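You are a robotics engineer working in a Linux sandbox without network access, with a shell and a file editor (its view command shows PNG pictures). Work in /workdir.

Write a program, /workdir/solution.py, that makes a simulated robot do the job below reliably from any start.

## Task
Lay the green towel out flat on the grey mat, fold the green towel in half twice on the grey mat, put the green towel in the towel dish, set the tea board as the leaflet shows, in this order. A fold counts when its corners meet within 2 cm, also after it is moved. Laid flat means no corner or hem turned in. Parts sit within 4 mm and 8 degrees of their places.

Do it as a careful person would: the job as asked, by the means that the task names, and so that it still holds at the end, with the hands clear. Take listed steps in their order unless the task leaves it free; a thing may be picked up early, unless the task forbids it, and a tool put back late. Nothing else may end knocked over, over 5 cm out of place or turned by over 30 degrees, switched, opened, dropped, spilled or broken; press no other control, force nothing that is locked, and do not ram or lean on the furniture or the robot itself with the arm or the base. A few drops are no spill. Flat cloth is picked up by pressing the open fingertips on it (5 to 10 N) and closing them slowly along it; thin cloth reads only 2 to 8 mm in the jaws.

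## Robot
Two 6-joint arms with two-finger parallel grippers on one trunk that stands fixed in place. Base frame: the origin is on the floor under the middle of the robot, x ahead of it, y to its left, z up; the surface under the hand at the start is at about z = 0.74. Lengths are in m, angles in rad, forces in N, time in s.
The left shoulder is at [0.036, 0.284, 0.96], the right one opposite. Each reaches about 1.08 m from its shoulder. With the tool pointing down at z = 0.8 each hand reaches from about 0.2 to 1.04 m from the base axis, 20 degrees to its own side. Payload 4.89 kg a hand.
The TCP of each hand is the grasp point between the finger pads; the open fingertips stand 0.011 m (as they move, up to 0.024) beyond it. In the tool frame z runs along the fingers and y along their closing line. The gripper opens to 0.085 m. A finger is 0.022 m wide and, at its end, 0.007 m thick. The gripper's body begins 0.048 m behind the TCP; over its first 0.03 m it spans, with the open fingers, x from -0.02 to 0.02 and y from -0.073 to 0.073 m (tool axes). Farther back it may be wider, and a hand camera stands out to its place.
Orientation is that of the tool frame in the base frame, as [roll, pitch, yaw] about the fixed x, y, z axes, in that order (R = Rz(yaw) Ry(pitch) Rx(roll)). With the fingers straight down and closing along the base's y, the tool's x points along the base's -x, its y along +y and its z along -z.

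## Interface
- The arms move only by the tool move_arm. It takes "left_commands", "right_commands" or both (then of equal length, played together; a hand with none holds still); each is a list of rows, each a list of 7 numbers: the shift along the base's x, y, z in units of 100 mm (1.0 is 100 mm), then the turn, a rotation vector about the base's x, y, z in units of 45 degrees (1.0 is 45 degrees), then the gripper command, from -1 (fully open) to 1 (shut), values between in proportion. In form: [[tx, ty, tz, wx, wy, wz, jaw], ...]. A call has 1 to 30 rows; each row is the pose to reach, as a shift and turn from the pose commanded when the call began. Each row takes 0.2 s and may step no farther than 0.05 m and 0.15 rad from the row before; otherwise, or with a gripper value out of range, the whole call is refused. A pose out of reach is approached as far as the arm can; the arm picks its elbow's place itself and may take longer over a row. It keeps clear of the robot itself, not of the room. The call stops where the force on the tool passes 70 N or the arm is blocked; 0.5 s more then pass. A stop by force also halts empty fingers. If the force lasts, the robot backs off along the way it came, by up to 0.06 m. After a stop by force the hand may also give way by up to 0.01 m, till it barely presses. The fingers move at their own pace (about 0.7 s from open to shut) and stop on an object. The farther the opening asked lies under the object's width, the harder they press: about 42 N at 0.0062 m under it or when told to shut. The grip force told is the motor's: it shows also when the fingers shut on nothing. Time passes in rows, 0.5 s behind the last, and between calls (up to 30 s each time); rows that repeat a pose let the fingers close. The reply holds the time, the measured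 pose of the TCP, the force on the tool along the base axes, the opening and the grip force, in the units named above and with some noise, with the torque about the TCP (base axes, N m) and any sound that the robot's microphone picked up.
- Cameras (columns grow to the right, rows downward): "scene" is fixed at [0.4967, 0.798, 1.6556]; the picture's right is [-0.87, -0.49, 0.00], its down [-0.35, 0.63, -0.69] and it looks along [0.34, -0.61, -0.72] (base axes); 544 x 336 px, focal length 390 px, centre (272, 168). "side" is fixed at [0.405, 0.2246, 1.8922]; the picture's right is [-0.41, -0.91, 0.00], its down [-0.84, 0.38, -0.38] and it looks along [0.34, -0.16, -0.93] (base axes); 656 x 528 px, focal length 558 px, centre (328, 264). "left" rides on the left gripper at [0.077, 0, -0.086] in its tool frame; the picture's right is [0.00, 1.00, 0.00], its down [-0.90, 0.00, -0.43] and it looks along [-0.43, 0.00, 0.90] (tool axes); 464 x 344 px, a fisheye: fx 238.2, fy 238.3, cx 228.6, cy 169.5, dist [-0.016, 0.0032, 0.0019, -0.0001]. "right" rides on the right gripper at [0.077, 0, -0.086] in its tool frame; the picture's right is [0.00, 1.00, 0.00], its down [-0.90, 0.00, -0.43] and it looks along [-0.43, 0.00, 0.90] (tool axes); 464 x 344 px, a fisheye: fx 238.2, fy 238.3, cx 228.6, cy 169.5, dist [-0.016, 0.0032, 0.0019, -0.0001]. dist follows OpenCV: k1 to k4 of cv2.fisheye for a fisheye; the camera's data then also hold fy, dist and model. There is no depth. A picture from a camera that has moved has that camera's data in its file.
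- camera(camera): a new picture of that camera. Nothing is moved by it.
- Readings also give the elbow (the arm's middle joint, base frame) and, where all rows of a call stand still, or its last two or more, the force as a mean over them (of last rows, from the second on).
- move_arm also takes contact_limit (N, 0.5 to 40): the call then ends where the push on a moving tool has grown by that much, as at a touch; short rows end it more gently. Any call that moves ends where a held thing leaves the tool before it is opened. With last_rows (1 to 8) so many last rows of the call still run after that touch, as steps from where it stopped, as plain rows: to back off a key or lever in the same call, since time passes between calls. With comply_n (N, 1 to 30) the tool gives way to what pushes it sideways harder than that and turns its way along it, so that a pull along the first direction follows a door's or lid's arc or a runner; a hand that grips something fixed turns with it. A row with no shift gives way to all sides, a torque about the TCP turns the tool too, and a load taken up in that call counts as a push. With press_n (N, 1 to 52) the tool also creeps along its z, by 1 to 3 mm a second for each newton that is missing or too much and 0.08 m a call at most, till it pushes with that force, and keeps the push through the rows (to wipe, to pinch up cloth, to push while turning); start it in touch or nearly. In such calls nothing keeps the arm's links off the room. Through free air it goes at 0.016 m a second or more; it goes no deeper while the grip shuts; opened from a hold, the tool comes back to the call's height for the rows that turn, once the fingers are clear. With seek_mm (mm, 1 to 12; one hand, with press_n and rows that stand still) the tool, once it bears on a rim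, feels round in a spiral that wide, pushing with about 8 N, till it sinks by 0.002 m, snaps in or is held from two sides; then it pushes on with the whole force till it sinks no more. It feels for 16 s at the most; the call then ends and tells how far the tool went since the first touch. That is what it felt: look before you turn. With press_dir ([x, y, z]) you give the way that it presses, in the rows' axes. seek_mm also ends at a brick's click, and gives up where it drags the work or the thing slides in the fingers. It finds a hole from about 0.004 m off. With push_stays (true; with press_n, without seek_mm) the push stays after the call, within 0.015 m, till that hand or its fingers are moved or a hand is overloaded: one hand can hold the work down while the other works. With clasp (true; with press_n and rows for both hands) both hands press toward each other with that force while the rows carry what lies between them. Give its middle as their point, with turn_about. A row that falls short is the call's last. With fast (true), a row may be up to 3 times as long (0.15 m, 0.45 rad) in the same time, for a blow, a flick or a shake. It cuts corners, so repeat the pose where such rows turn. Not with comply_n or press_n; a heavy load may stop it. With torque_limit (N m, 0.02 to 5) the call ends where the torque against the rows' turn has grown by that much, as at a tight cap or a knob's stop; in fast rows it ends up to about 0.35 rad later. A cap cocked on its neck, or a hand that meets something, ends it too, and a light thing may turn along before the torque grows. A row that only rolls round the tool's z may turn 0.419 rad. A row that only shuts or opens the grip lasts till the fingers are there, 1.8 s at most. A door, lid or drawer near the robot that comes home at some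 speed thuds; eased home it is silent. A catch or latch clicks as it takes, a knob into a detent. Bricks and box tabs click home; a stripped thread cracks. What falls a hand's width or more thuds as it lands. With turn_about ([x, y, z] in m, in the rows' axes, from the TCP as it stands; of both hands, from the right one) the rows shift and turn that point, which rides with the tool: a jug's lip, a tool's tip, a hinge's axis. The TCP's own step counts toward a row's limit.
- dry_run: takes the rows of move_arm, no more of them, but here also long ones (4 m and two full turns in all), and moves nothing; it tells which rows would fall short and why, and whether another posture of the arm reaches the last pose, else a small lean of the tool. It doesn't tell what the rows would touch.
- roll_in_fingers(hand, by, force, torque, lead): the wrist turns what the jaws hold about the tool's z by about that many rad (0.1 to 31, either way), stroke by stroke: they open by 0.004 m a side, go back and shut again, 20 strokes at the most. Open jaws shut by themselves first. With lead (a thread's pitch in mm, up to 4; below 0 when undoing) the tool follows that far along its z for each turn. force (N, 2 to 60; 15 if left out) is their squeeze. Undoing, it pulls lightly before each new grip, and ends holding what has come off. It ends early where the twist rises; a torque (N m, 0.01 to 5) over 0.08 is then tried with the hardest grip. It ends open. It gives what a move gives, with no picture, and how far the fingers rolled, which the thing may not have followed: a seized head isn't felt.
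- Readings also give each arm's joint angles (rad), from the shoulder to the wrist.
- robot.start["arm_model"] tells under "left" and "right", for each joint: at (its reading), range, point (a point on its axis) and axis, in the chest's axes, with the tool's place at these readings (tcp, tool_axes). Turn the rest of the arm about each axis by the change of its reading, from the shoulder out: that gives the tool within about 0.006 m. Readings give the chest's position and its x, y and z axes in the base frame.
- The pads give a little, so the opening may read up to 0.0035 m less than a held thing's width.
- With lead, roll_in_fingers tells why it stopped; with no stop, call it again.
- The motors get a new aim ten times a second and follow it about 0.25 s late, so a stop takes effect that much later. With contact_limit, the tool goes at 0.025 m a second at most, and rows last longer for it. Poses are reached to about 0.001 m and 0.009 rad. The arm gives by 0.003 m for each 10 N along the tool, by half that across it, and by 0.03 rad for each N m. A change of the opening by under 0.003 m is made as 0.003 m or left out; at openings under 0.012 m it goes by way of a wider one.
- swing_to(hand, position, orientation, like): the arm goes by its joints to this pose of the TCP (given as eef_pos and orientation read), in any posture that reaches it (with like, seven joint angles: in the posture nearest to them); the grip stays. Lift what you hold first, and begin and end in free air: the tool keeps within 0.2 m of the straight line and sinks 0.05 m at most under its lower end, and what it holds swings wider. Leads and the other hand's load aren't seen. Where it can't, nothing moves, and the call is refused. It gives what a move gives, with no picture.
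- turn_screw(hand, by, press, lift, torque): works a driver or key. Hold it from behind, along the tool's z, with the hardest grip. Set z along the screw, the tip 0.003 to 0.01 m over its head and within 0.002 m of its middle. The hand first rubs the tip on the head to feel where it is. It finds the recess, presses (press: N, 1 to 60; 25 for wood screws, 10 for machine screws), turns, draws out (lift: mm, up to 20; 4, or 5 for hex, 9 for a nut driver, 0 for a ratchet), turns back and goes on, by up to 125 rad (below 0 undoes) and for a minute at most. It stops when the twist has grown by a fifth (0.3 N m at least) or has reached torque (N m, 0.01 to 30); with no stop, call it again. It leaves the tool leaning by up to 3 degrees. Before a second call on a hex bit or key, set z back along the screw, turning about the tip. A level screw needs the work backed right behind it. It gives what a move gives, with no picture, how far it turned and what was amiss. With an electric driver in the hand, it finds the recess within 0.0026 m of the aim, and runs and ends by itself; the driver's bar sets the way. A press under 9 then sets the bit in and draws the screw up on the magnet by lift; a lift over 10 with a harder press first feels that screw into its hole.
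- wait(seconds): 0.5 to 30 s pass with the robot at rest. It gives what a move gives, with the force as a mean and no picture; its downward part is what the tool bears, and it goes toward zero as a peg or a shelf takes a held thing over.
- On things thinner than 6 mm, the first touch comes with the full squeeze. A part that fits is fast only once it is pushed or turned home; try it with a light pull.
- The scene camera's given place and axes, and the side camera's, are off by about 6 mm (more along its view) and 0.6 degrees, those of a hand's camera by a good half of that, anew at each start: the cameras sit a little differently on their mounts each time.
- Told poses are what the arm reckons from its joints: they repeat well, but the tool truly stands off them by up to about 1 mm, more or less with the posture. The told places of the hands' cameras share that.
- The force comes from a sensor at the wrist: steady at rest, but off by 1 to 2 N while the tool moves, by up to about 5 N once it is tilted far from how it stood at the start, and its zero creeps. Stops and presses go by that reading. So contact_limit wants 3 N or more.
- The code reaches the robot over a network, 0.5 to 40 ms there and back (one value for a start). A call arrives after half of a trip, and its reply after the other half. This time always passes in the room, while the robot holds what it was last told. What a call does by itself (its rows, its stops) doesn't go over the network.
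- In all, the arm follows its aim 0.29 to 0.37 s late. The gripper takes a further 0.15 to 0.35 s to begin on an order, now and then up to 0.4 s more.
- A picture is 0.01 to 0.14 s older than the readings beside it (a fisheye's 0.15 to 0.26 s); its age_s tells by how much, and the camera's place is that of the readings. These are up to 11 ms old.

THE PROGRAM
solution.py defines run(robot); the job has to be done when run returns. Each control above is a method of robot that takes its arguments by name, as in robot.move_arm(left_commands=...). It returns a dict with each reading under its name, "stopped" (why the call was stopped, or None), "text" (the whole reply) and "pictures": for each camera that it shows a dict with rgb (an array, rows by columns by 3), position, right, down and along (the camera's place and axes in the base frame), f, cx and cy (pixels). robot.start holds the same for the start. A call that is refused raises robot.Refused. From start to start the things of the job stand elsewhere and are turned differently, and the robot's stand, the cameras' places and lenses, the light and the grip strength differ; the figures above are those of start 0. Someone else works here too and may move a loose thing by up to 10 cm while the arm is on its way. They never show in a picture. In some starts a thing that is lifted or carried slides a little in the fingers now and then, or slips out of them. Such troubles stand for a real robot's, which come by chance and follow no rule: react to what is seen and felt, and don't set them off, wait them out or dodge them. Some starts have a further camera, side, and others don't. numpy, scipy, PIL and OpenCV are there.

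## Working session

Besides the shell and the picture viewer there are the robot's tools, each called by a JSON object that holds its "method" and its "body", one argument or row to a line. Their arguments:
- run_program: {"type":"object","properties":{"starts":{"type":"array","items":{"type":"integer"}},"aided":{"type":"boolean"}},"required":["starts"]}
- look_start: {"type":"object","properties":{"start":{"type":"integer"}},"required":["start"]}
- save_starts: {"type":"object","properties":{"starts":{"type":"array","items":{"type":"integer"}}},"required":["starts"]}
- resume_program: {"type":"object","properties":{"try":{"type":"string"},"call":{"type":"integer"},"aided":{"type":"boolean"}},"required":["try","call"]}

Start 0 reads:
time_s: 0.0
left_eef_pos: [0.5228, 0.2013, 1.0197]
left_orientation: [-3.141, -0.002, 3.14]
left_wrist_force: [0.0, 0.0, 0.0]
left_torque: [0.0, 0.0, 0.0]
left_gripper_width: 0.0851
left_finger_force: 0.0
left_joint angles: [0.176, 0.052, 0.0, 1.838, 1.888, 1.571, 0.175]
left_elbow: [0.0811, 0.409, 1.384]
right_eef_pos: [0.6637, -0.3459, 1.021]
right_orientation: [-3.14, 0.0, -3.141]
right_wrist_force: [0.0, 0.0, 0.0]
right_torque: [0.0, 0.0, 0.0]
right_gripper_width: 0.0851
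right_finger_force: 0.0
right_joint angles: [-0.099, 0.278, 0.0, 1.567, 1.845, 1.573, -0.099]
right_elbow: [0.1762, -0.4251, 1.3691]
chest position: [0.0002, 0.0, 0.9601]
chest axes: [[1.0, -0.0004, 0.0], [0.0004, 1.0, 0.0], [0.0, 0.0, 1.0]]
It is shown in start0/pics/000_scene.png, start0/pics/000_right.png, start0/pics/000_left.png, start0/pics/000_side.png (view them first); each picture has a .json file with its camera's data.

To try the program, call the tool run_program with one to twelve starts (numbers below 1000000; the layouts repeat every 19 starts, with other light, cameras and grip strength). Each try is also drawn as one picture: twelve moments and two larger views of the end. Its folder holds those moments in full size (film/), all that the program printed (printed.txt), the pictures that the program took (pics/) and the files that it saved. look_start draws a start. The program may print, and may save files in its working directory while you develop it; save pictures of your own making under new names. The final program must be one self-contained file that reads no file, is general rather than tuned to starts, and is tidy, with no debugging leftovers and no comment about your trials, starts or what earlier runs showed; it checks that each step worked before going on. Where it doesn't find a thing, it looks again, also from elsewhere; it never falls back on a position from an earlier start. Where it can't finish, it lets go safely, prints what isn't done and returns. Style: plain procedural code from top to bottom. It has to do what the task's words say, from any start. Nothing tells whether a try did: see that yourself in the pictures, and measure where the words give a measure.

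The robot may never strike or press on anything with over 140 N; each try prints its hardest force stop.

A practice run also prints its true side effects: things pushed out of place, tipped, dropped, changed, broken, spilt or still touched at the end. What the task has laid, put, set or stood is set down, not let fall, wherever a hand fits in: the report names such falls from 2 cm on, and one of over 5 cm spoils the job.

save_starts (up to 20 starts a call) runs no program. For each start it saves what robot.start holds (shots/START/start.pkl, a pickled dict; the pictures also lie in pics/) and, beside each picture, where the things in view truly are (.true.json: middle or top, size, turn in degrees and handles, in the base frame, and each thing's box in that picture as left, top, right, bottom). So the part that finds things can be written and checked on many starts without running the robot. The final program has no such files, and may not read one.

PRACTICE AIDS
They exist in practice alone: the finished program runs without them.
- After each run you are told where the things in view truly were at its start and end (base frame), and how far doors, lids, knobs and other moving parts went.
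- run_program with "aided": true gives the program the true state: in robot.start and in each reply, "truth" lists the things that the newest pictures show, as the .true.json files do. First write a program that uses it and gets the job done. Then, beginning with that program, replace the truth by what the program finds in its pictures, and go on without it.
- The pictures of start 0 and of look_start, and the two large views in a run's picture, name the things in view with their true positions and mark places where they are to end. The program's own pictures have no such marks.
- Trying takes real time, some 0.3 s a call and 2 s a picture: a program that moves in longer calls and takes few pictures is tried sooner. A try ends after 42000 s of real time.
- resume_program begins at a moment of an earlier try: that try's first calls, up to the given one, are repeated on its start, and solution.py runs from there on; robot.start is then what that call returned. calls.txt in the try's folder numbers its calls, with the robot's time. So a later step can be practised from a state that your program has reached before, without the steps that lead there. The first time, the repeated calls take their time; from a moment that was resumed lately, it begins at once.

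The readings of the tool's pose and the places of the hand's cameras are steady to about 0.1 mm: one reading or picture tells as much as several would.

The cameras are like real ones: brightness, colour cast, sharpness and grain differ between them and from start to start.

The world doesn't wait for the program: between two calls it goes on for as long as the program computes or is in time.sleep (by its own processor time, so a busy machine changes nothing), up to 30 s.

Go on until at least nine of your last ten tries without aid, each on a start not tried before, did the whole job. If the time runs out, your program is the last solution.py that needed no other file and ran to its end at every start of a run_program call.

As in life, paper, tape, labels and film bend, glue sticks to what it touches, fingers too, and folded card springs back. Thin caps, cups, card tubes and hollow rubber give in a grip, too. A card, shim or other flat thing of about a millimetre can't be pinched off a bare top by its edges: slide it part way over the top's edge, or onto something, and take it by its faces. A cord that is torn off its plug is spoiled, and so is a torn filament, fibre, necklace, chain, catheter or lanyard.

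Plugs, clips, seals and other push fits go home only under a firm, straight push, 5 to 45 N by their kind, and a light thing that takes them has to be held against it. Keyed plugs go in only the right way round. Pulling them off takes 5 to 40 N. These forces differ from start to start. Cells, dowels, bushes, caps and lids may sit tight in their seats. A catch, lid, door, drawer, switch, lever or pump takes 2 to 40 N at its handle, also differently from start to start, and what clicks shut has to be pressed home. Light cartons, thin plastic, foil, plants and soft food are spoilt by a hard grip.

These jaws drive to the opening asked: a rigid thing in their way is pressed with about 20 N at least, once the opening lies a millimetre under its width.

```bash
cd /workdir; ls -laR . | head -50; nproc; free -g; python3 -c "import numpy, scipy, cv2, PIL; print(numpy.__version__, scipy.__version__, cv2.__version__, PIL.__version__)"; python3 --version; pip list 2>/dev/null
```

```text
.:
total 16
drwxr-xr-x  4 agent agent 4096 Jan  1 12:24 .
drwxr-xr-x 22 root  root  4096 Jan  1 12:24 ..
drwxr-xr-x  2 agent agent 4096 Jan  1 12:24 pics
drwxr-xr-x  3 agent agent 4096 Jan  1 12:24 start0

./pics:
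total 8
drwxr-xr-x 2 agent agent 4096 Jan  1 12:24 .
drwxr-xr-x 4 agent agent 4096 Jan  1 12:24 ..

./start0:
total 12
drwxr-xr-x 3 agent agent 4096 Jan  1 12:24 .
drwxr-xr-x 4 agent agent 4096 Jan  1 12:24 ..
drwxr-xr-x 2 agent agent 4096 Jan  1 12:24 pics

./start0/pics:
total 1464
drwxr-xr-x 2 agent agent   4096 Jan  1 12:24 .
drwxr-xr-x 3 agent agent   4096 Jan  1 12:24 ..
-rw-r--r-- 1 agent agent    272 Jan  1  1970 000_left.json
-rw-r--r-- 1 agent agent 275733 Jan  1  1970 000_left.png
-rw-r--r-- 1 agent agent    272 Jan  1  1970 000_right.json
-rw-r--r-- 1 agent agent 241418 Jan  1  1970 000_right.png
-rw-r--r-- 1 agent agent    194 Jan  1  1970 000_scene.json
-rw-r--r-- 1 agent agent 327608 Jan  1  1970 000_scene.png
-rw-r--r-- 1 agent agent    197 Jan  1  1970 000_side.json
-rw-r--r-- 1 agent agent 623310 Jan  1  1970 000_side.png
2
               total        used        free      shared  buff/cache   available
Mem:               3           0           3           0           0           3
Swap:              0           0           0
2.3.5 1.16.1 4.12.0 12.3.0
Python 3.13.15
```

View /workdir/start0/pics/000_scene.png

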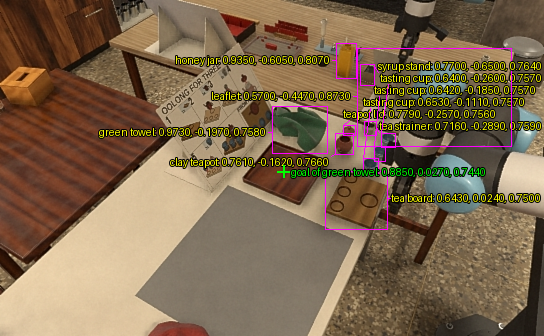

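View /workdir/start0/pics/000_side.png

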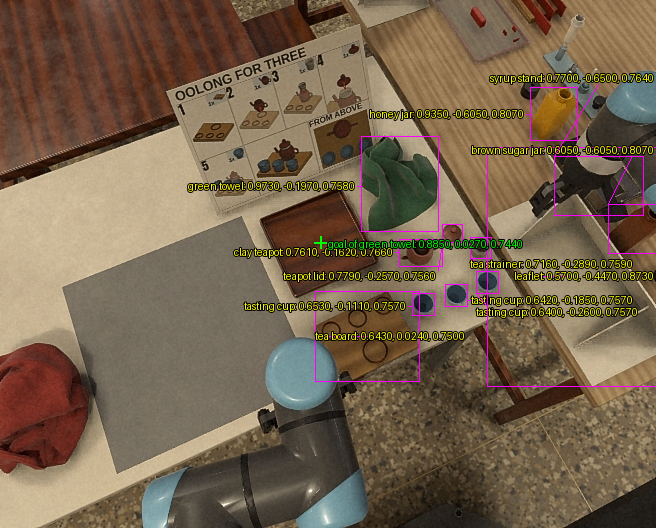

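View /workdir/start0/pics/000_left.png

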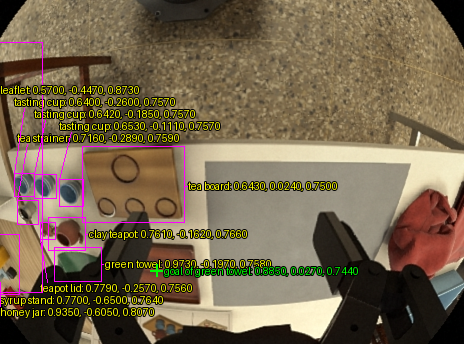

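View /workdir/start0/pics/000_right.png

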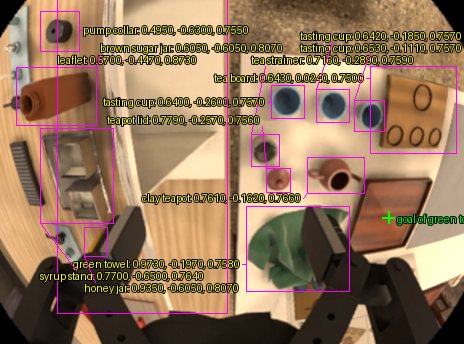

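{"method": "save_starts", "body": {
  "starts": [0,1,2,3,4,5,6,7,8,9,10,11,12,13,14,15,16,17,18]
}}

```text
shots/0: start.pkl, pics/000_scene.true.json, pics/000_right.true.json, pics/000_left.true.json, pics/000_side.true.json
shots/1: start.pkl, pics/000_scene.true.json, pics/000_right.true.json, pics/000_left.true.json, pics/000_side.true.json
shots/2: start.pkl, pics/000_scene.true.json, pics/000_right.true.json, pics/000_left.true.json, pics/000_side.true.json
shots/3: start.pkl, pics/000_scene.true.json, pics/000_right.true.json, pics/000_left.true.json, pics/000_side.true.json
shots/4: start.pkl, pics/000_scene.true.json, pics/000_right.true.json, pics/000_left.true.json, pics/000_side.true.json
shots/5: start.pkl, pics/000_scene.true.json, pics/000_right.true.json, pics/000_left.true.json, pics/000_side.true.json
shots/6: start.pkl, pics/000_scene.true.json, pics/000_right.true.json, pics/000_left.true.json, pics/000_side.true.json
shots/7: start.pkl, pics/000_scene.true.json, pics/000_right.true.json, pics/000_left.true.json, pics/000_side.true.json
shots/8: start.pkl, pics/000_scene.true.json, pics/000_right.true.json, pics/000_left.true.json, pics/000_side.true.json
shots/9: start.pkl, pics/000_scene.true.json, pics/000_right.true.json, pics/000_left.true.json, pics/000_side.true.json
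shots/10: start.pkl, pics/000_scene.true.json, pics/000_right.true.json, pics/000_left.true.json, pics/000_side.true.json
shots/11: start.pkl, pics/000_scene.true.json, pics/000_right.true.json, pics/000_left.true.json, pics/000_side.true.json
shots/12: start.pkl, pics/000_scene.true.json, pics/000_right.true.json, pics/000_left.true.json, pics/000_side.true.json
shots/13: start.pkl, pics/000_scene.true.json, pics/000_right.true.json, pics/000_left.true.json, pics/000_side.true.json
shots/14: start.pkl, pics/000_scene.true.json, pics/000_right.true.json, pics/000_left.true.json, pics/000_side.true.json
shots/15: start.pkl, pics/000_scene.true.json, pics/000_right.true.json, pics/000_left.true.json, pics/000_side.true.json
shots/16: start.pkl, pics/000_scene.true.json, pics/000_right.true.json, pics/000_left.true.json, pics/000_side.true.json
shots/17: start.pkl, pics/000_scene.true.json, pics/000_right.true.json, pics/000_left.true.json, pics/000_side.true.json
shots/18: start.pkl, pics/000_scene.true.json, pics/000_right.true.json, pics/000_left.true.json, pics/000_side.true.json
```

```bash
cd /workdir; cat start0/pics/*.json; ls -R shots | head -40
```

```text
{"position": [0.4457, 0.2017, 1.1055], "right": [0.0005, 1.0, -0.0022], "down": [0.9033, 0.0005, 0.4291], "along": [0.4291, -0.0022, -0.9033], "f": 238.2, "cx": 228.6, "cy": 169.5, "fy": 238.3, "dist": [-0.016, 0.0032, 0.0019, -0.0001], "model": "fisheye", "age_s": 0.189}{"position": [0.588, -0.3461, 1.1066], "right": [-0.0016, 1.0, -0.0025], "down": [0.9027, 0.0026, 0.4301], "along": [0.4302, -0.0016, -0.9027], "f": 238.2, "cx": 228.6, "cy": 169.5, "fy": 238.3, "dist": [-0.016, 0.0032, 0.0019, -0.0001], "model": "fisheye", "age_s": 0.25}{"position": [0.4967, 0.798, 1.6556], "right": [-0.8739, -0.486, 0.0], "down":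 [-0.3504, 0.63, -0.693], "along": [0.3368, -0.6057, -0.7209], "f": 390.0, "cx": 272.0, "cy": 168.0, "age_s": 0.116}{"position": [0.405, 0.2246, 1.8922], "right": [-0.4125, -0.9109, 0.0], "down": [-0.844, 0.3822, -0.3763], "along": [0.3428, -0.1552, -0.9265], "f": 558.3, "cx": 328.0, "cy": 264.0, "age_s": 0.115}shots:
0
1
10
11
12
13
14
15
16
17
18
2
3
4
5
6
7
8
9

shots/0:
pics
start.pkl

shots/0/pics:
000_left.json
000_left.png
000_left.true.json
000_right.json
000_right.png
000_right.true.json
000_scene.json
000_scene.png
000_scene.true.json
000_side.json
000_side.png
000_side.true.json

shots/1:
```

```bash
cd /workdir; python3 -c "
import pickle,json
s=pickle.load(open('shots/0/start.pkl','rb'))
for k,v in s.items():
    if k=='pictures':
        for c,p in v.items(): print(c,{a:(b if a!='rgb' else b.shape) for a,b in p.items()})
    else: print(k,':',v)
"; cat shots/0/pics/000_side.true.json; echo;  cat shots/0/pics/000_scene.true.json
```

```text
stopped : None
text : time_s: 0.0
left_eef_pos: [0.5228, 0.2013, 1.0197]
left_orientation: [-3.141, -0.002, 3.14]
left_wrist_force: [0.0, 0.0, 0.0]
left_torque: [0.0, 0.0, 0.0]
left_gripper_width: 0.0851
left_finger_force: 0.0
left_joint angles: [0.176, 0.052, 0.0, 1.838, 1.888, 1.571, 0.175]
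left_elbow: [0.0811, 0.409, 1.384]
right_eef_pos: [0.6637, -0.3459, 1.021]
right_orientation: [-3.14, 0.0, -3.141]
right_wrist_force: [0.0, 0.0, 0.0]
right_torque: [0.0, 0.0, 0.0]
right_gripper_width: 0.0851
right_finger_force: 0.0
right_joint angles: [-0.099, 0.278, 0.0, 1.567, 1.845, 1.573, -0.099]
right_elbow: [0.1762, -0.4251, 1.3691]
chest position: [0.0002, 0.0, 0.9601]
chest axes: [[1.0, -0.0004, 0.0], [0.0004, 1.0, 0.0], [0.0, 0.0, 1.0]]
time_s : 0.0
left_eef_pos : [0.5228, 0.2013, 1.0197]
left_orientation : [-3.141, -0.002, 3.14]
left_wrist_force : [0.0, 0.0, 0.0]
left_torque : [0.0, 0.0, 0.0]
left_gripper_width : 0.0851
left_finger_force : 0.0
left_joint angles : [0.176, 0.052, 0.0, 1.838, 1.888, 1.571, 0.175]
left_elbow : [0.0811, 0.409, 1.384]
right_eef_pos : [0.6637, -0.3459, 1.021]
right_orientation : [-3.14, 0.0, -3.141]
right_wrist_force : [0.0, 0.0, 0.0]
right_torque : [0.0, 0.0, 0.0]
right_gripper_width : 0.0851
right_finger_force : 0.0
right_joint angles : [-0.099, 0.278, 0.0, 1.567, 1.845, 1.573, -0.099]
right_elbow : [0.1762, -0.4251, 1.3691]
chest position : [0.0002, 0.0, 0.9601]
chest axes : [[1.0, -0.0004, 0.0], [0.0004, 1.0, 0.0], [0.0, 0.0, 1.0]]
scene {'position': array([0.4967, 0.798 , 1.6556]), 'right': array([-0.8739, -0.486 ,  0.    ]), 'down': array([-0.3504,  0.63  , -0.693 ]), 'along': array([ 0.3368, -0.6057, -0.7209]), 'f': 390.0, 'cx': 272.0, 'cy': 168.0, 'age_s': 0.116, 'rgb': (336, 544, 3)}
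right {'position': array([ 0.588 , -0.3461,  1.1066]), 'right': array([-0.0016,  1.    , -0.0025]), 'down': array([0.9027, 0.0026, 0.4301]), 'along': array([ 0.4302, -0.0016, -0.9027]), 'f': 238.2, 'cx': 228.6, 'cy': 169.5, 'fy': 238.3, 'dist': array([-0.016 ,  0.0032,  0.0019, -0.0001]), 'model': 'fisheye', 'age_s': 0.25, 'rgb': (344, 464, 3)}
left {'position': array([0.4457, 0.2017, 1.1055]), 'right': array([ 5.0e-04,  1.0e+00, -2.2e-03]), 'down': array([9.033e-01, 5.000e-04, 4.291e-01]), 'along': array([ 0.4291, -0.0022, -0.9033]), 'f': 238.2, 'cx': 228.6, 'cy': 169.5, 'fy': 238.3, 'dist': array([-0.016 ,  0.0032,  0.0019, -0.0001]), 'model': 'fisheye', 'age_s': 0.189, 'rgb': (344, 464, 3)}
side {'position': array([0.405 , 0.2246, 1.8922]), 'right': array([-0.4125, -0.9109,  0.    ]), 'down': array([-0.844 ,  0.3822, -0.3763]), 'along': array([ 0.3428, -0.1552, -0.9265]), 'f': 558.3, 'cx': 328.0, 'cy': 264.0, 'age_s': 0.115, 'rgb': (528, 656, 3)}
arm_model : {'left': {'at': [0.17593, 0.05149, 0.0, 1.83731, 1.88775, 1.5701, 0.17488], 'range': [[-2.96706, 2.96706], [-1.65806, 1.95477], [0.0, 0.0], [0.03491, 2.86234], [-1.15192, 4.76475], [-2.96706, 2.96706], [-3.05433, 3.05433]], 'point': [[0.06, 0.42, 0.0], [0.0358, 0.2841, 0.0], [0.0358, 0.2841, 0.0], [0.0803, 0.4093, 0.4244], [0.4469, 0.3441, 0.3018], [0.4247, 0.219, 0.3018], [0.523, 0.2015, 0.2017]], 'axis': [[0.0, 0.0, -1.0], [0.1751, 0.9846, 0.0], [0.0, 0.0, 0.0], [0.1751, 0.9846, 0.0], [-0.1751, -0.9846, 0.0], [0.9846, -0.1751, -0.0011], [0.0012, 0.0006, 1.0]], 'slides': [False, False, False, False, False, False, False], 'tcp': [0.5229, 0.2014, 0.0597], 'tool_axes': [[-1.0, 0.0011, 0.0012], [0.0011, 1.0, -0.0006], [-0.0012, -0.0006, -1.0]]}, 'right': {'at': [-0.09913, 0.27681, 0.0, 1.56731, 1.84464, 1.57167, -0.10001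], 'range': [[-2.96706, 2.96706], [-1.65806, 1.95477], [0.0, 0.0], [0.03491, 2.86234], [-1.15192, 4.76475], [-2.96706, 2.96706], [-3.05433, 3.05433]], 'point': [[0.06, -0.42, 0.0], [0.0737, -0.2827, 0.0], [0.0737, -0.2827, 0.0], [0.1763, -0.4245, 0.4088], [0.5519, -0.4619, 0.303], [0.5645, -0.3355, 0.303], [0.664, -0.3455, 0.203]], 'axis': [[0.0, 0.0, 1.0], [0.099, 0.9951, 0.0], [0.0, 0.0, 0.0], [0.099, 0.9951, 0.0], [-0.099, -0.9951, 0.0], [-0.9951, 0.099, -0.0005], [0.0004, -0.0009, -1.0]], 'slides': [False, False, False, False, False, False, False], 'tcp': [0.6641, -0.3456, 0.061], 'tool_axes': [[-1.0, -0.0008, -0.0004], [-0.0008, 1.0, -0.0009], [0.0004, -0.0009, -1.0]]}}
{"time_s": 0.0, "things": [{"name": "green towel", "centre": [0.973, -0.197, 0.758], "corners": [[0.984, -0.303, 0.741], [1.07, -0.218, 0.743], [0.864, -0.089, 0.741], [0.863, -0.254, 0.745]], "top_z": 0.798, "own_corners": [[0.983, -0.15, 0.741], [1.053, -0.249, 0.766], [0.984, -0.303, 0.741], [0.864, -0.089, 0.741]], "lies_open": 0.32, "box": [361, 136, 438, 231]}, {"name": "grey mat", "top": [0.81, 0.37, 0.741], "size": [0.42, 0.42], "yaw": -90.0}, {"name": "towel dish", "top": [0.885, 0.027, 0.744], "size": [0.194, 0.194], "yaw": -90.0}, {"name": "tea board", "centre": [0.643, 0.024, 0.75], "size": [0.176, 0.138, 0.021], "yaw": 92.0, "tilt": 0, "foot_top_z": [0.74, 0.761], "box": [315, 291, 419, 381]}, {"name": "clay teapot", "centre": [0.761, -0.162, 0.766], "size": [0.106, 0.059, 0.052], "yaw": -94.0, "tilt": 0, "foot_top_z": [0.74, 0.792], "box": [399, 239, 442, 266]}, {"name": "tea strainer", "centre": [0.716, -0.289, 0.759], "size": [0.041, 0.041, 0.039], "yaw": -172.0, "tilt": 0, "foot_top_z": [0.74, 0.779], "box": [470, 237, 491, 258]}, {"name": "teapot lid", "centre": [0.779, -0.257, 0.756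], "size": [0.043, 0.043, 0.032], "yaw": -94.0, "tilt": 0, "foot_top_z": [0.74, 0.772], "box": [442, 224, 462, 242]}, {"name": "tasting cup", "centre": [0.653, -0.111, 0.757], "size": [0.046, 0.046, 0.034], "yaw": 87.0, "tilt": 0, "foot_top_z": [0.74, 0.774], "box": [412, 293, 434, 315]}, {"name": "tasting cup", "centre": [0.642, -0.185, 0.757], "size": [0.046, 0.046, 0.034], "yaw": -84.0, "tilt": 0, "foot_top_z": [0.74, 0.774], "box": [445, 284, 467, 306]}, {"name": "tasting cup", "centre": [0.64, -0.26, 0.757], "size": [0.046, 0.046, 0.034], "yaw": -64.0, "tilt": 0, "foot_top_z": [0.74, 0.774], "box": [476, 271, 498, 293]}, {"name": "leaflet", "centre": [0.57, -0.447, 0.873], "size": [0.42, 0.193, 0.265], "yaw": 0.0, "tilt": 0, "foot_top_z": [0.74, 1.005], "box": [487, 147, 656, 386]}, {"name": "brown sugar jar", "centre": [0.605, -0.605, 0.807], "size": [0.056, 0.056, 0.134], "yaw": 0.0, "tilt": 0, "foot_top_z": [0.74, 0.874], "box": [608, 204, 656, 253]}, {"name": "syrup stand", "centre": [0.77, -0.65, 0.764], "size": [0.176, 0.132, 0.048], "yaw": 0.0, "tilt": 0, "foot_top_z": [0.74, 0.788], "box": [554, 156, 643, 215]}, {"name": "pump collar", "centre": [0.495, -0.63, 0.755], "size": [0.042, 0.042, 0.031], "yaw": 0.0, "tilt": 0, "foot_top_z": [0.74, 0.771]}, {"name": "honey jar", "centre": [0.935, -0.605, 0.807], "size": [0.056, 0.056, 0.134], "yaw": 0.0, "tilt": 0, "foot_top_z": [0.74, 0.874], "box": [530, 87, 577, 140]}]}
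{"time_s": 0.0, "things": [{"name": "green towel", "centre": [0.973, -0.197, 0.758], "corners": [[0.984, -0.303, 0.741], [1.07, -0.218, 0.743], [0.864, -0.089, 0.741], [0.863, -0.254, 0.745]], "top_z": 0.798, "own_corners": [[0.983, -0.15, 0.741], [1.053, -0.249, 0.766], [0.984, -0.303, 0.741], [0.864, -0.089, 0.741]], "lies_open": 0.32, "box": [272, 106, 327, 153]}, {"name": "grey mat", "top": [0.81, 0.37, 0.741], "size": [0.42, 0.42], "yaw": -90.0}, {"name": "towel dish", "top": [0.885, 0.027, 0.744], "size": [0.194, 0.194], "yaw": -90.0}, {"name": "tea board", "centre": [0.643, 0.024, 0.75], "size": [0.176, 0.138, 0.021], "yaw": 92.0, "tilt": 0, "foot_top_z": [0.74, 0.761], "box": [325, 171, 387, 229]}, {"name": "clay teapot", "centre": [0.761, -0.162, 0.766], "size": [0.106, 0.059, 0.052], "yaw": -94.0, "tilt": 0, "foot_top_z": [0.74, 0.792], "box": [335, 133, 353, 154]}, {"name": "tea strainer", "centre": [0.716, -0.289, 0.759], "size": [0.041, 0.041, 0.039], "yaw": -172.0, "tilt": 0, "foot_top_z": [0.74, 0.779], "box": [364, 121, 376, 135]}, {"name": "teapot lid", "centre": [0.779, -0.257, 0.756], "size": [0.043, 0.043, 0.032], "yaw": -94.0, "tilt": 0, "foot_top_z": [0.74, 0.772], "box": [343, 125, 355, 135]}, {"name": "tasting cup", "centre": [0.653, -0.111, 0.757], "size": [0.046, 0.046, 0.034], "yaw": 87.0, "tilt": 0, "foot_top_z": [0.74, 0.774], "box": [363, 158, 378, 174]}, {"name": "tasting cup", "centre": [0.642, -0.185, 0.757], "size": [0.046, 0.046, 0.034], "yaw": -84.0, "tilt": 0, "foot_top_z": [0.74, 0.774], "box": [374, 146, 385, 161]}, {"name": "tasting cup", "centre": [0.64, -0.26, 0.757], "size": [0.046, 0.046, 0.034], "yaw": -64.0, "tilt": 0, "foot_top_z": [0.74, 0.774], "box": [381, 133, 395, 147]}, {"name": "leaflet", "centre": [0.57, -0.447, 0.873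], "size": [0.42, 0.193, 0.265], "yaw": 0.0, "tilt": 0, "foot_top_z": [0.74, 1.005], "box": [357, 48, 511, 146]}, {"name": "brown sugar jar", "centre": [0.605, -0.605, 0.807], "size": [0.056, 0.056, 0.134], "yaw": 0.0, "tilt": 0, "foot_top_z": [0.74, 0.874]}, {"name": "syrup stand", "centre": [0.77, -0.65, 0.764], "size": [0.176, 0.132, 0.048], "yaw": 0.0, "tilt": 0, "foot_top_z": [0.74, 0.788], "box": [360, 64, 374, 85]}, {"name": "pump collar", "centre": [0.495, -0.63, 0.755], "size": [0.042, 0.042, 0.031], "yaw": 0.0, "tilt": 0, "foot_top_z": [0.74, 0.771]}, {"name": "honey jar", "centre": [0.935, -0.605, 0.807], "size": [0.056, 0.056, 0.134], "yaw": 0.0, "tilt": 0, "foot_top_z": [0.74, 0.874], "box": [336, 43, 356, 78]}]}
```

```bash
cd /workdir; mkdir -p v; python3 -c "
import cv2
im=cv2.imread('shots/0/pics/000_side.png')
cv2.imwrite('v/a.png',cv2.resize(im[10:400,150:520],None,fx=3.2,fy=3.2,interpolation=cv2.INTER_CUBIC))
"
```

```text
(no output)
```

View /workdir/v/a.png

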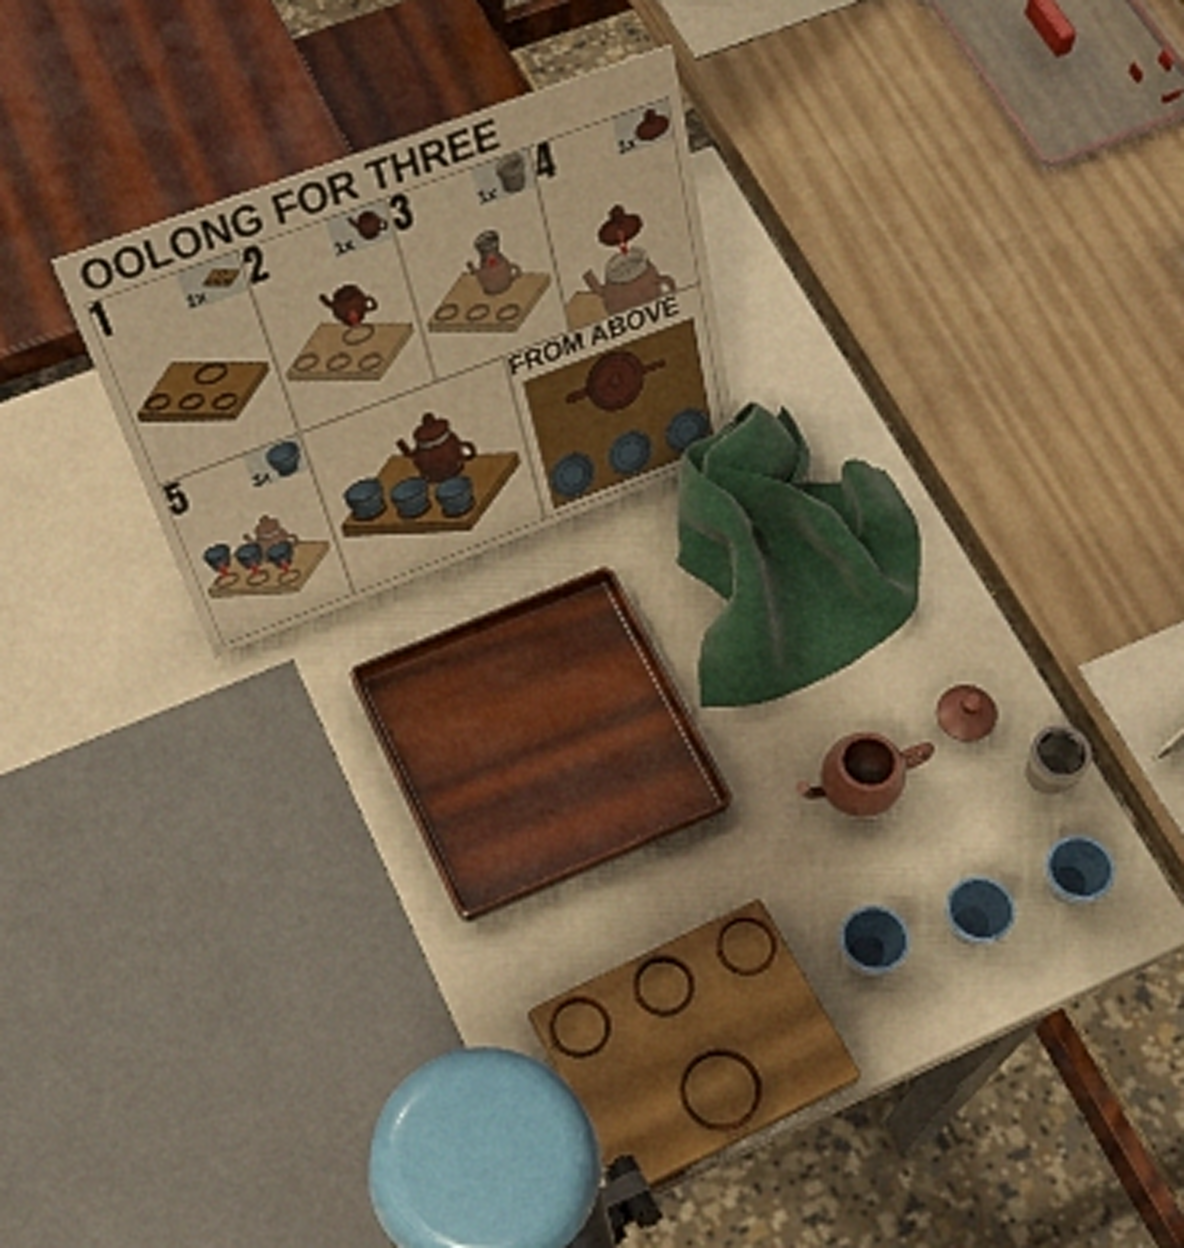

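```bash
cd /workdir; cat > montage.py <<'E'
import cv2, numpy as np, sys
def montage(ims, cols, size=None, labels=None):
    if size is None: size=(max(i.shape[1] for i in ims),max(i.shape[0] for i in ims))
    rows=(len(ims)+cols-1)//cols
    M=np.zeros((rows*size[1],cols*size[0],3),np.uint8)
    for k,i in enumerate(ims):
        s=min(size[0]/i.shape[1],size[1]/i.shape[0])
        j=cv2.resize(i,None,fx=s,fy=s,interpolation=cv2.INTER_AREA if s<1 else cv2.INTER_CUBIC) if abs(s-1)>1e-6 else i.copy()
        j=j[:size[1],:size[0]]
        if labels: cv2.putText(j,str(labels[k]),(3,18),0,0.6,(0,255,255),2)
        r,c=divmod(k,cols)
        M[r*size[1]:r*size[1]+j.shape[0],c*size[0]:c*size[0]+j.shape[1]]=j
    return M
E
python3 -c "
from montage import *
import os
for a,rg in (('a',range(0,9)),('b',range(9,19))):
    ims=[cv2.imread(f'shots/{i}/pics/000_scene.png') for i in rg]
    cv2.imwrite(f'v/{a}.png',montage(ims,3,labels=list(rg)))
print([i for i in range(19) if os.path.exists(f'shots/{i}/pics/000_side.png')])
"
python3 -c "
import json,pickle,glob
for i in range(19):
    th={}
    for f in glob.glob(f'shots/{i}/pics/*.true.json'):
        for t in json.load(open(f))['things']:
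            th[(t['name'],tuple(t.get('centre',t.get('top'))))]=t
    s=pickle.load(open(f'shots/{i}/start.pkl','rb'))
    print('==',i,s['left_eef_pos'],s['right_eef_pos'],s['chest position'],[ (c,p['rgb'].shape[:2],p['position'].round(2).tolist(),p['f']) for c,p in s['pictures'].items() if c in('scene','side')])
    for k,t in sorted(th.items()):
        if k[0] in ('green towel','grey mat','towel dish','tea board','clay teapot','tea strainer','teapot lid','tasting cup'):
            print('   ',k[0],k[1],t.get('size',''),t.get('yaw',''),t.get('lies_open',''),t.get('top_z',''))
" > v/layouts.txt; head -120 v/layouts.txt
```

```text
[0, 1, 2, 3, 4, 5, 6, 7, 8, 9, 10, 11, 12, 13, 14, 15, 16, 17, 18]
== 0 [0.5228, 0.2013, 1.0197] [0.6637, -0.3459, 1.021] [0.0002, 0.0, 0.9601] [('scene', (336, 544), [0.5, 0.8, 1.66], 390.0), ('side', (528, 656), [0.4, 0.22, 1.89], 558.3)]
    clay teapot (0.761, -0.162, 0.766) [0.106, 0.059, 0.052] -94.0  
    green towel (0.973, -0.197, 0.758)   0.32 0.798
    grey mat (0.81, 0.37, 0.741) [0.42, 0.42] -90.0  
    tasting cup (0.64, -0.26, 0.757) [0.046, 0.046, 0.034] -64.0  
    tasting cup (0.642, -0.185, 0.757) [0.046, 0.046, 0.034] -84.0  
    tasting cup (0.653, -0.111, 0.757) [0.046, 0.046, 0.034] 87.0  
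    tea board (0.643, 0.024, 0.75) [0.176, 0.138, 0.021] 92.0  
    tea strainer (0.716, -0.289, 0.759) [0.041, 0.041, 0.039] -172.0  
    teapot lid (0.779, -0.257, 0.756) [0.043, 0.043, 0.032] -94.0  
    towel dish (0.885, 0.027, 0.744) [0.194, 0.194] -90.0  
== 1 [0.5703, 0.277, 1.0251] [0.6738, -0.3602, 1.0594] [-0.0, 0.0, 0.9601] [('scene', (336, 544), [1.31, 0.65, 1.57], 289.9), ('side', (528, 656), [0.17, 0.91, 1.17], 535.9)]
    clay teapot (0.734, -0.101, 0.766) [0.106, 0.059, 0.052] -88.0  
    green towel (0.935, -0.209, 0.76)   0.28 0.805
    grey mat (0.81, 0.37, 0.741) [0.42, 0.42] -90.0  
    tasting cup (0.624, -0.267, 0.757) [0.046, 0.046, 0.034] 140.0  
    tasting cup (0.64, -0.066, 0.757) [0.046, 0.046, 0.034] 58.0  
    tasting cup (0.653, -0.192, 0.757) [0.046, 0.046, 0.034] -93.0  
    tea board (0.672, 0.113, 0.751) [0.176, 0.138, 0.021] 94.0  
    tea strainer (0.711, -0.262, 0.759) [0.041, 0.041, 0.039] -79.0  
    teapot lid (0.781, -0.259, 0.756) [0.043, 0.043, 0.032] -95.0  
    towel dish (0.885, 0.027, 0.744) [0.194, 0.194] -90.0  
== 2 [0.6114, 0.2508, 1.0759] [0.653, -0.3156, 1.0419] [0.0, 0.0, 0.96] [('scene', (336, 544), [0.14, 1.12, 1.62], 461.6), ('side', (528, 656), [0.56, 0.08, 1.9], 622.6)]
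    clay teapot (0.712, -0.158, 0.766) [0.106, 0.059, 0.052] -95.0  
    green towel (0.919, -0.218, 0.76)   0.26 0.803
    grey mat (0.81, 0.37, 0.741) [0.42, 0.42] -90.0  
    tasting cup (0.616, -0.28, 0.757) [0.046, 0.046, 0.034] -101.0  
    tasting cup (0.63, -0.193, 0.757) [0.046, 0.046, 0.034] 175.0  
    tasting cup (0.636, -0.12, 0.757) [0.046, 0.046, 0.034] -82.0  
    tea board (0.671, 0.03, 0.75) [0.176, 0.138, 0.021] -100.0  
    tea strainer (0.71, -0.261, 0.759) [0.041, 0.041, 0.039] -91.0  
    teapot lid (0.784, -0.267, 0.756) [0.043, 0.043, 0.032] -69.0  
    towel dish (0.885, 0.027, 0.744) [0.194, 0.194] -90.0  
== 3 [0.6881, 0.2365, 0.9908] [0.6745, -0.3747, 1.0565] [-0.0001, 0.0001, 0.9601] [('scene', (336, 544), [1.29, 0.41, 1.73], 292.1), ('side', (528, 656), [0.35, -0.29, 2.18], 725.3)]
    clay teapot (0.71, -0.15, 0.766) [0.106, 0.059, 0.052] -102.0  
    green towel (0.945, -0.203, 0.764)   0.25 0.812
    grey mat (0.81, 0.37, 0.741) [0.42, 0.42] -90.0  
    tasting cup (0.619, -0.171, 0.757) [0.046, 0.046, 0.034] -87.0  
    tasting cup (0.625, -0.101, 0.757) [0.046, 0.046, 0.034] -92.0  
    tasting cup (0.635, -0.269, 0.757) [0.046, 0.046, 0.034] -79.0  
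    tea board (0.668, 0.039, 0.75) [0.176, 0.138, 0.021] -86.0  
    tea strainer (0.72, -0.275, 0.759) [0.041, 0.041, 0.039] 125.0  
    teapot lid (0.804, -0.28, 0.756) [0.043, 0.043, 0.032] -96.0  
    towel dish (0.885, 0.027, 0.744) [0.194, 0.194] -90.0  
    towel dish (0.885, 0.027, 0.75) [0.205, 0.205, 0.02] -90.0  
== 4 [0.6177, 0.1899, 1.0841] [0.3894, -0.6265, 0.9921] [-0.0, -0.0001, 0.96] [('scene', (336, 544), [0.35, -0.68, 1.78], 461.6), ('side', (528, 656), [0.55, 0.07, 2.05], 679.8)]
    clay teapot (0.705, -0.164, 0.766) [0.106, 0.059, 0.052] -89.0  
    green towel (0.939, -0.207, 0.761)   0.26 0.806
    grey mat (0.81, 0.37, 0.741) [0.42, 0.42] -90.0  
    tasting cup (0.618, -0.295, 0.757) [0.046, 0.046, 0.034] -125.0  
    tasting cup (0.618, -0.191, 0.757) [0.046, 0.046, 0.034] -73.0  
    tasting cup (0.666, -0.065, 0.757) [0.046, 0.046, 0.034] -114.0  
    tea board (0.676, 0.118, 0.751) [0.176, 0.138, 0.021] -179.0  
    tea strainer (0.696, -0.266, 0.759) [0.041, 0.041, 0.039] -53.0  
    teapot lid (0.778, -0.276, 0.756) [0.043, 0.043, 0.032] -174.0  
    towel dish (0.885, 0.027, 0.744) [0.194, 0.194] -90.0  
== 5 [0.5573, 0.2157, 1.0167] [0.536, -0.281, 1.0721] [-0.0, 0.0, 0.96] [('scene', (336, 544), [0.63, -0.49, 1.69], 351.0), ('side', (528, 656), [0.56, 0.26, 1.89], 545.7)]
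    clay teapot (0.726, -0.144, 0.766) [0.106, 0.059, 0.052] 94.0  
    green towel (0.935, -0.214, 0.759)   0.26 0.804
    grey mat (0.81, 0.37, 0.741) [0.42, 0.42] -90.0  
    tasting cup (0.622, -0.186, 0.757) [0.046, 0.046, 0.034] -79.0  
    tasting cup (0.648, -0.269, 0.757) [0.046, 0.046, 0.034] -10.0  
    tasting cup (0.651, -0.119, 0.757) [0.046, 0.046, 0.034] -86.0  
    tea board (0.676, 0.031, 0.75) [0.176, 0.138, 0.021] -82.0  
    tea strainer (0.732, -0.299, 0.759) [0.041, 0.041, 0.039] 3.0  
    teapot lid (0.779, -0.237, 0.756) [0.043, 0.043, 0.032] -95.0  
    towel dish (0.885, 0.027, 0.744) [0.194, 0.194] -90.0  
== 6 [0.5538, 0.0841, 0.9837] [0.4908, -0.3476, 0.9887] [-0.0, -0.0, 0.9599] [('scene', (336, 544), [0.49, -0.54, 1.69], 343.6), ('side', (528, 656), [0.48, 0.15, 1.87], 561.3)]
    clay teapot (0.742, -0.265, 0.766) [0.106, 0.059, 0.052] -26.0  
    green towel (0.919, -0.318, 0.76)   0.26 0.803
    grey mat (0.81, 0.27, 0.741) [0.42, 0.42] -90.0  
    tasting cup (0.625, -0.331, 0.757) [0.046, 0.046, 0.034] -89.0  
    tasting cup (0.627, -0.394, 0.757) [0.046, 0.046, 0.034] -4.0  
    tasting cup (0.634, -0.205, 0.757) [0.046, 0.046, 0.034] -9.0  
    tea board (0.666, -0.048, 0.75) [0.176, 0.138, 0.021] -106.0  
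    tea strainer (0.716, -0.382, 0.759) [0.041, 0.041, 0.039] -162.0  
    teapot lid (0.785, -0.356, 0.756) [0.043, 0.043, 0.032] -94.0  
    towel dish (0.885, -0.073, 0.744) [0.194, 0.194] -90.0  
    towel dish (0.885, -0.073, 0.75) [0.205, 0.205, 0.02] -90.0  
== 7 [0.6676, 0.2704, 1.0195] [0.6404, -0.1977, 0.9813] [-0.0002, -0.0002, 0.9601] [('scene', (336, 544), [1.14, 0.78, 1.65], 282.8), ('side', (528, 656), [0.46, 0.2, 1.87], 588.4)]
    clay teapot (0.738, -0.051, 0.766) [0.106, 0.059, 0.052] -70.0  
    green towel (0.939, -0.115, 0.761)   0.31 0.806
    grey mat (0.81, 0.47, 0.741) [0.42, 0.42] -90.0  
    tasting cup (0.617, -0.105, 0.757) [0.046, 0.046, 0.034] 25.0  
    tasting cup (0.64, -0.188, 0.757) [0.046, 0.046, 0.034] 108.0  
    tasting cup (0.645, 0.01, 0.757) [0.046, 0.046, 0.034] -102.0  
    tea board (0.656, 0.155, 0.75) [0.176, 0.138, 0.021] -98.0  
    tea strainer (0.709, -0.165, 0.759) [0.041, 0.041, 0.039] -95.0  
    teapot lid (0.771, -0.174, 0.756) [0.043, 0.043, 0.032] -93.0  
    towel dish (0.885, 0.127, 0.744) [0.194, 0.194] -90.0  
    towel dish (0.885, 0.127, 0.75) [0.205, 0.205, 0.02] -90.0  
== 8 [0.5516, 0.1007, 1.0118] [0.7126, -0.3793, 0.9976] [0.0, 0.0, 0.96] [('scene', (336, 544), [1.35, 0.0, 1.71], 373.6), ('side', (528, 656), [0.53, 0.14, 1.88], 539.1)]
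    clay teapot (0.702, -0.227, 0.766) [0.106, 0.059, 0.052] -98.0  
    green towel (0.936, -0.315, 0.76)   0.25 0.802
    grey mat (0.81, 0.27, 0.741) [0.42, 0.42] -90.0  
    tasting cup (0.611, -0.284, 0.757) [0.046, 0.046, 0.034] 61.0  
    tasting cup (0.613, -0.198, 0.757) [0.046, 0.046, 0.034] 180.0  
    tasting cup (0.617, -0.379, 0.757) [0.046, 0.046, 0.034] -81.0  
    tea board (0.652, -0.04, 0.75) [0.176, 0.138, 0.021] 97.0  
    tea strainer (0.684, -0.373, 0.759) [0.041, 0.041, 0.039] -75.0  
    teapot lid (0.789, -0.361, 0.756) [0.043, 0.043, 0.032] -102.0  
    towel dish (0.885, -0.073, 0.744) [0.194, 0.194] -90.0  
    towel dish (0.885, -0.073, 0.75) [0.205, 0.205, 0.02] -90.0  
== 9 [0.6831, 0.2744, 0.9885] [0.5738, -0.254, 1.059] [-0.0002, -0.0, 0.9601] [('scene', (336, 544), [1.47, 0.22, 1.62], 413.7), ('side', (528, 656), [0.5, 0.2, 1.89], 549.9)]
    clay teapot (0.71, -0.089, 0.766) [0.106, 0.059, 0.052] -94.0  
    green towel (0.942, -0.167, 0.76)   0.31 0.802
    grey mat (0.81, 0.42, 0.741) [0.42, 0.42] -90.0  
    tasting cup (0.613, -0.057, 0.757) [0.046, 0.046, 0.034] -89.0  
    tasting cup (0.621, -0.156, 0.757) [0.046, 0.046, 0.034] -79.0  
    tasting cup (0.632, -0.249, 0.757) [0.046, 0.046, 0.034] -26.0  
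    tea board (0.673, 0.078, 0.75) [0.176, 0.138, 0.021] -86.0  
    tea strainer (0.78, -0.117, 0.759) [0.041, 0.041, 0.039] -93.0  
    teapot lid (0.772, -0.206, 0.756) [0.043, 0.043, 0.032] -91.0  
    towel dish (0.885, 0.077, 0.744) [0.194, 0.194] -90.0  
    towel dish (0.885, 0.077, 0.75) [0.205, 0.205, 0.02] -90.0  
== 10 [0.5944, 0.1619, 1.0308] [0.6325, -0.3337, 1.0588] [0.0001, -0.0001, 0.96] [('scene', (336, 544), [0.53, 0.91, 1.49], 373.7), ('side', (528, 656), [0.56, -0.19, 1.85], 485.2)]
    clay teapot (0.729, -0.165, 0.766) [0.106, 0.059, 0.052] -84.0  
    green towel (0.951, -0.22, 0.761)   0.22 0.81
    grey mat (0.81, 0.37, 0.741) [0.42, 0.42] -90.0  
    tasting cup (0.603, -0.197, 0.757) [0.046, 0.046, 0.034] 97.0  
```

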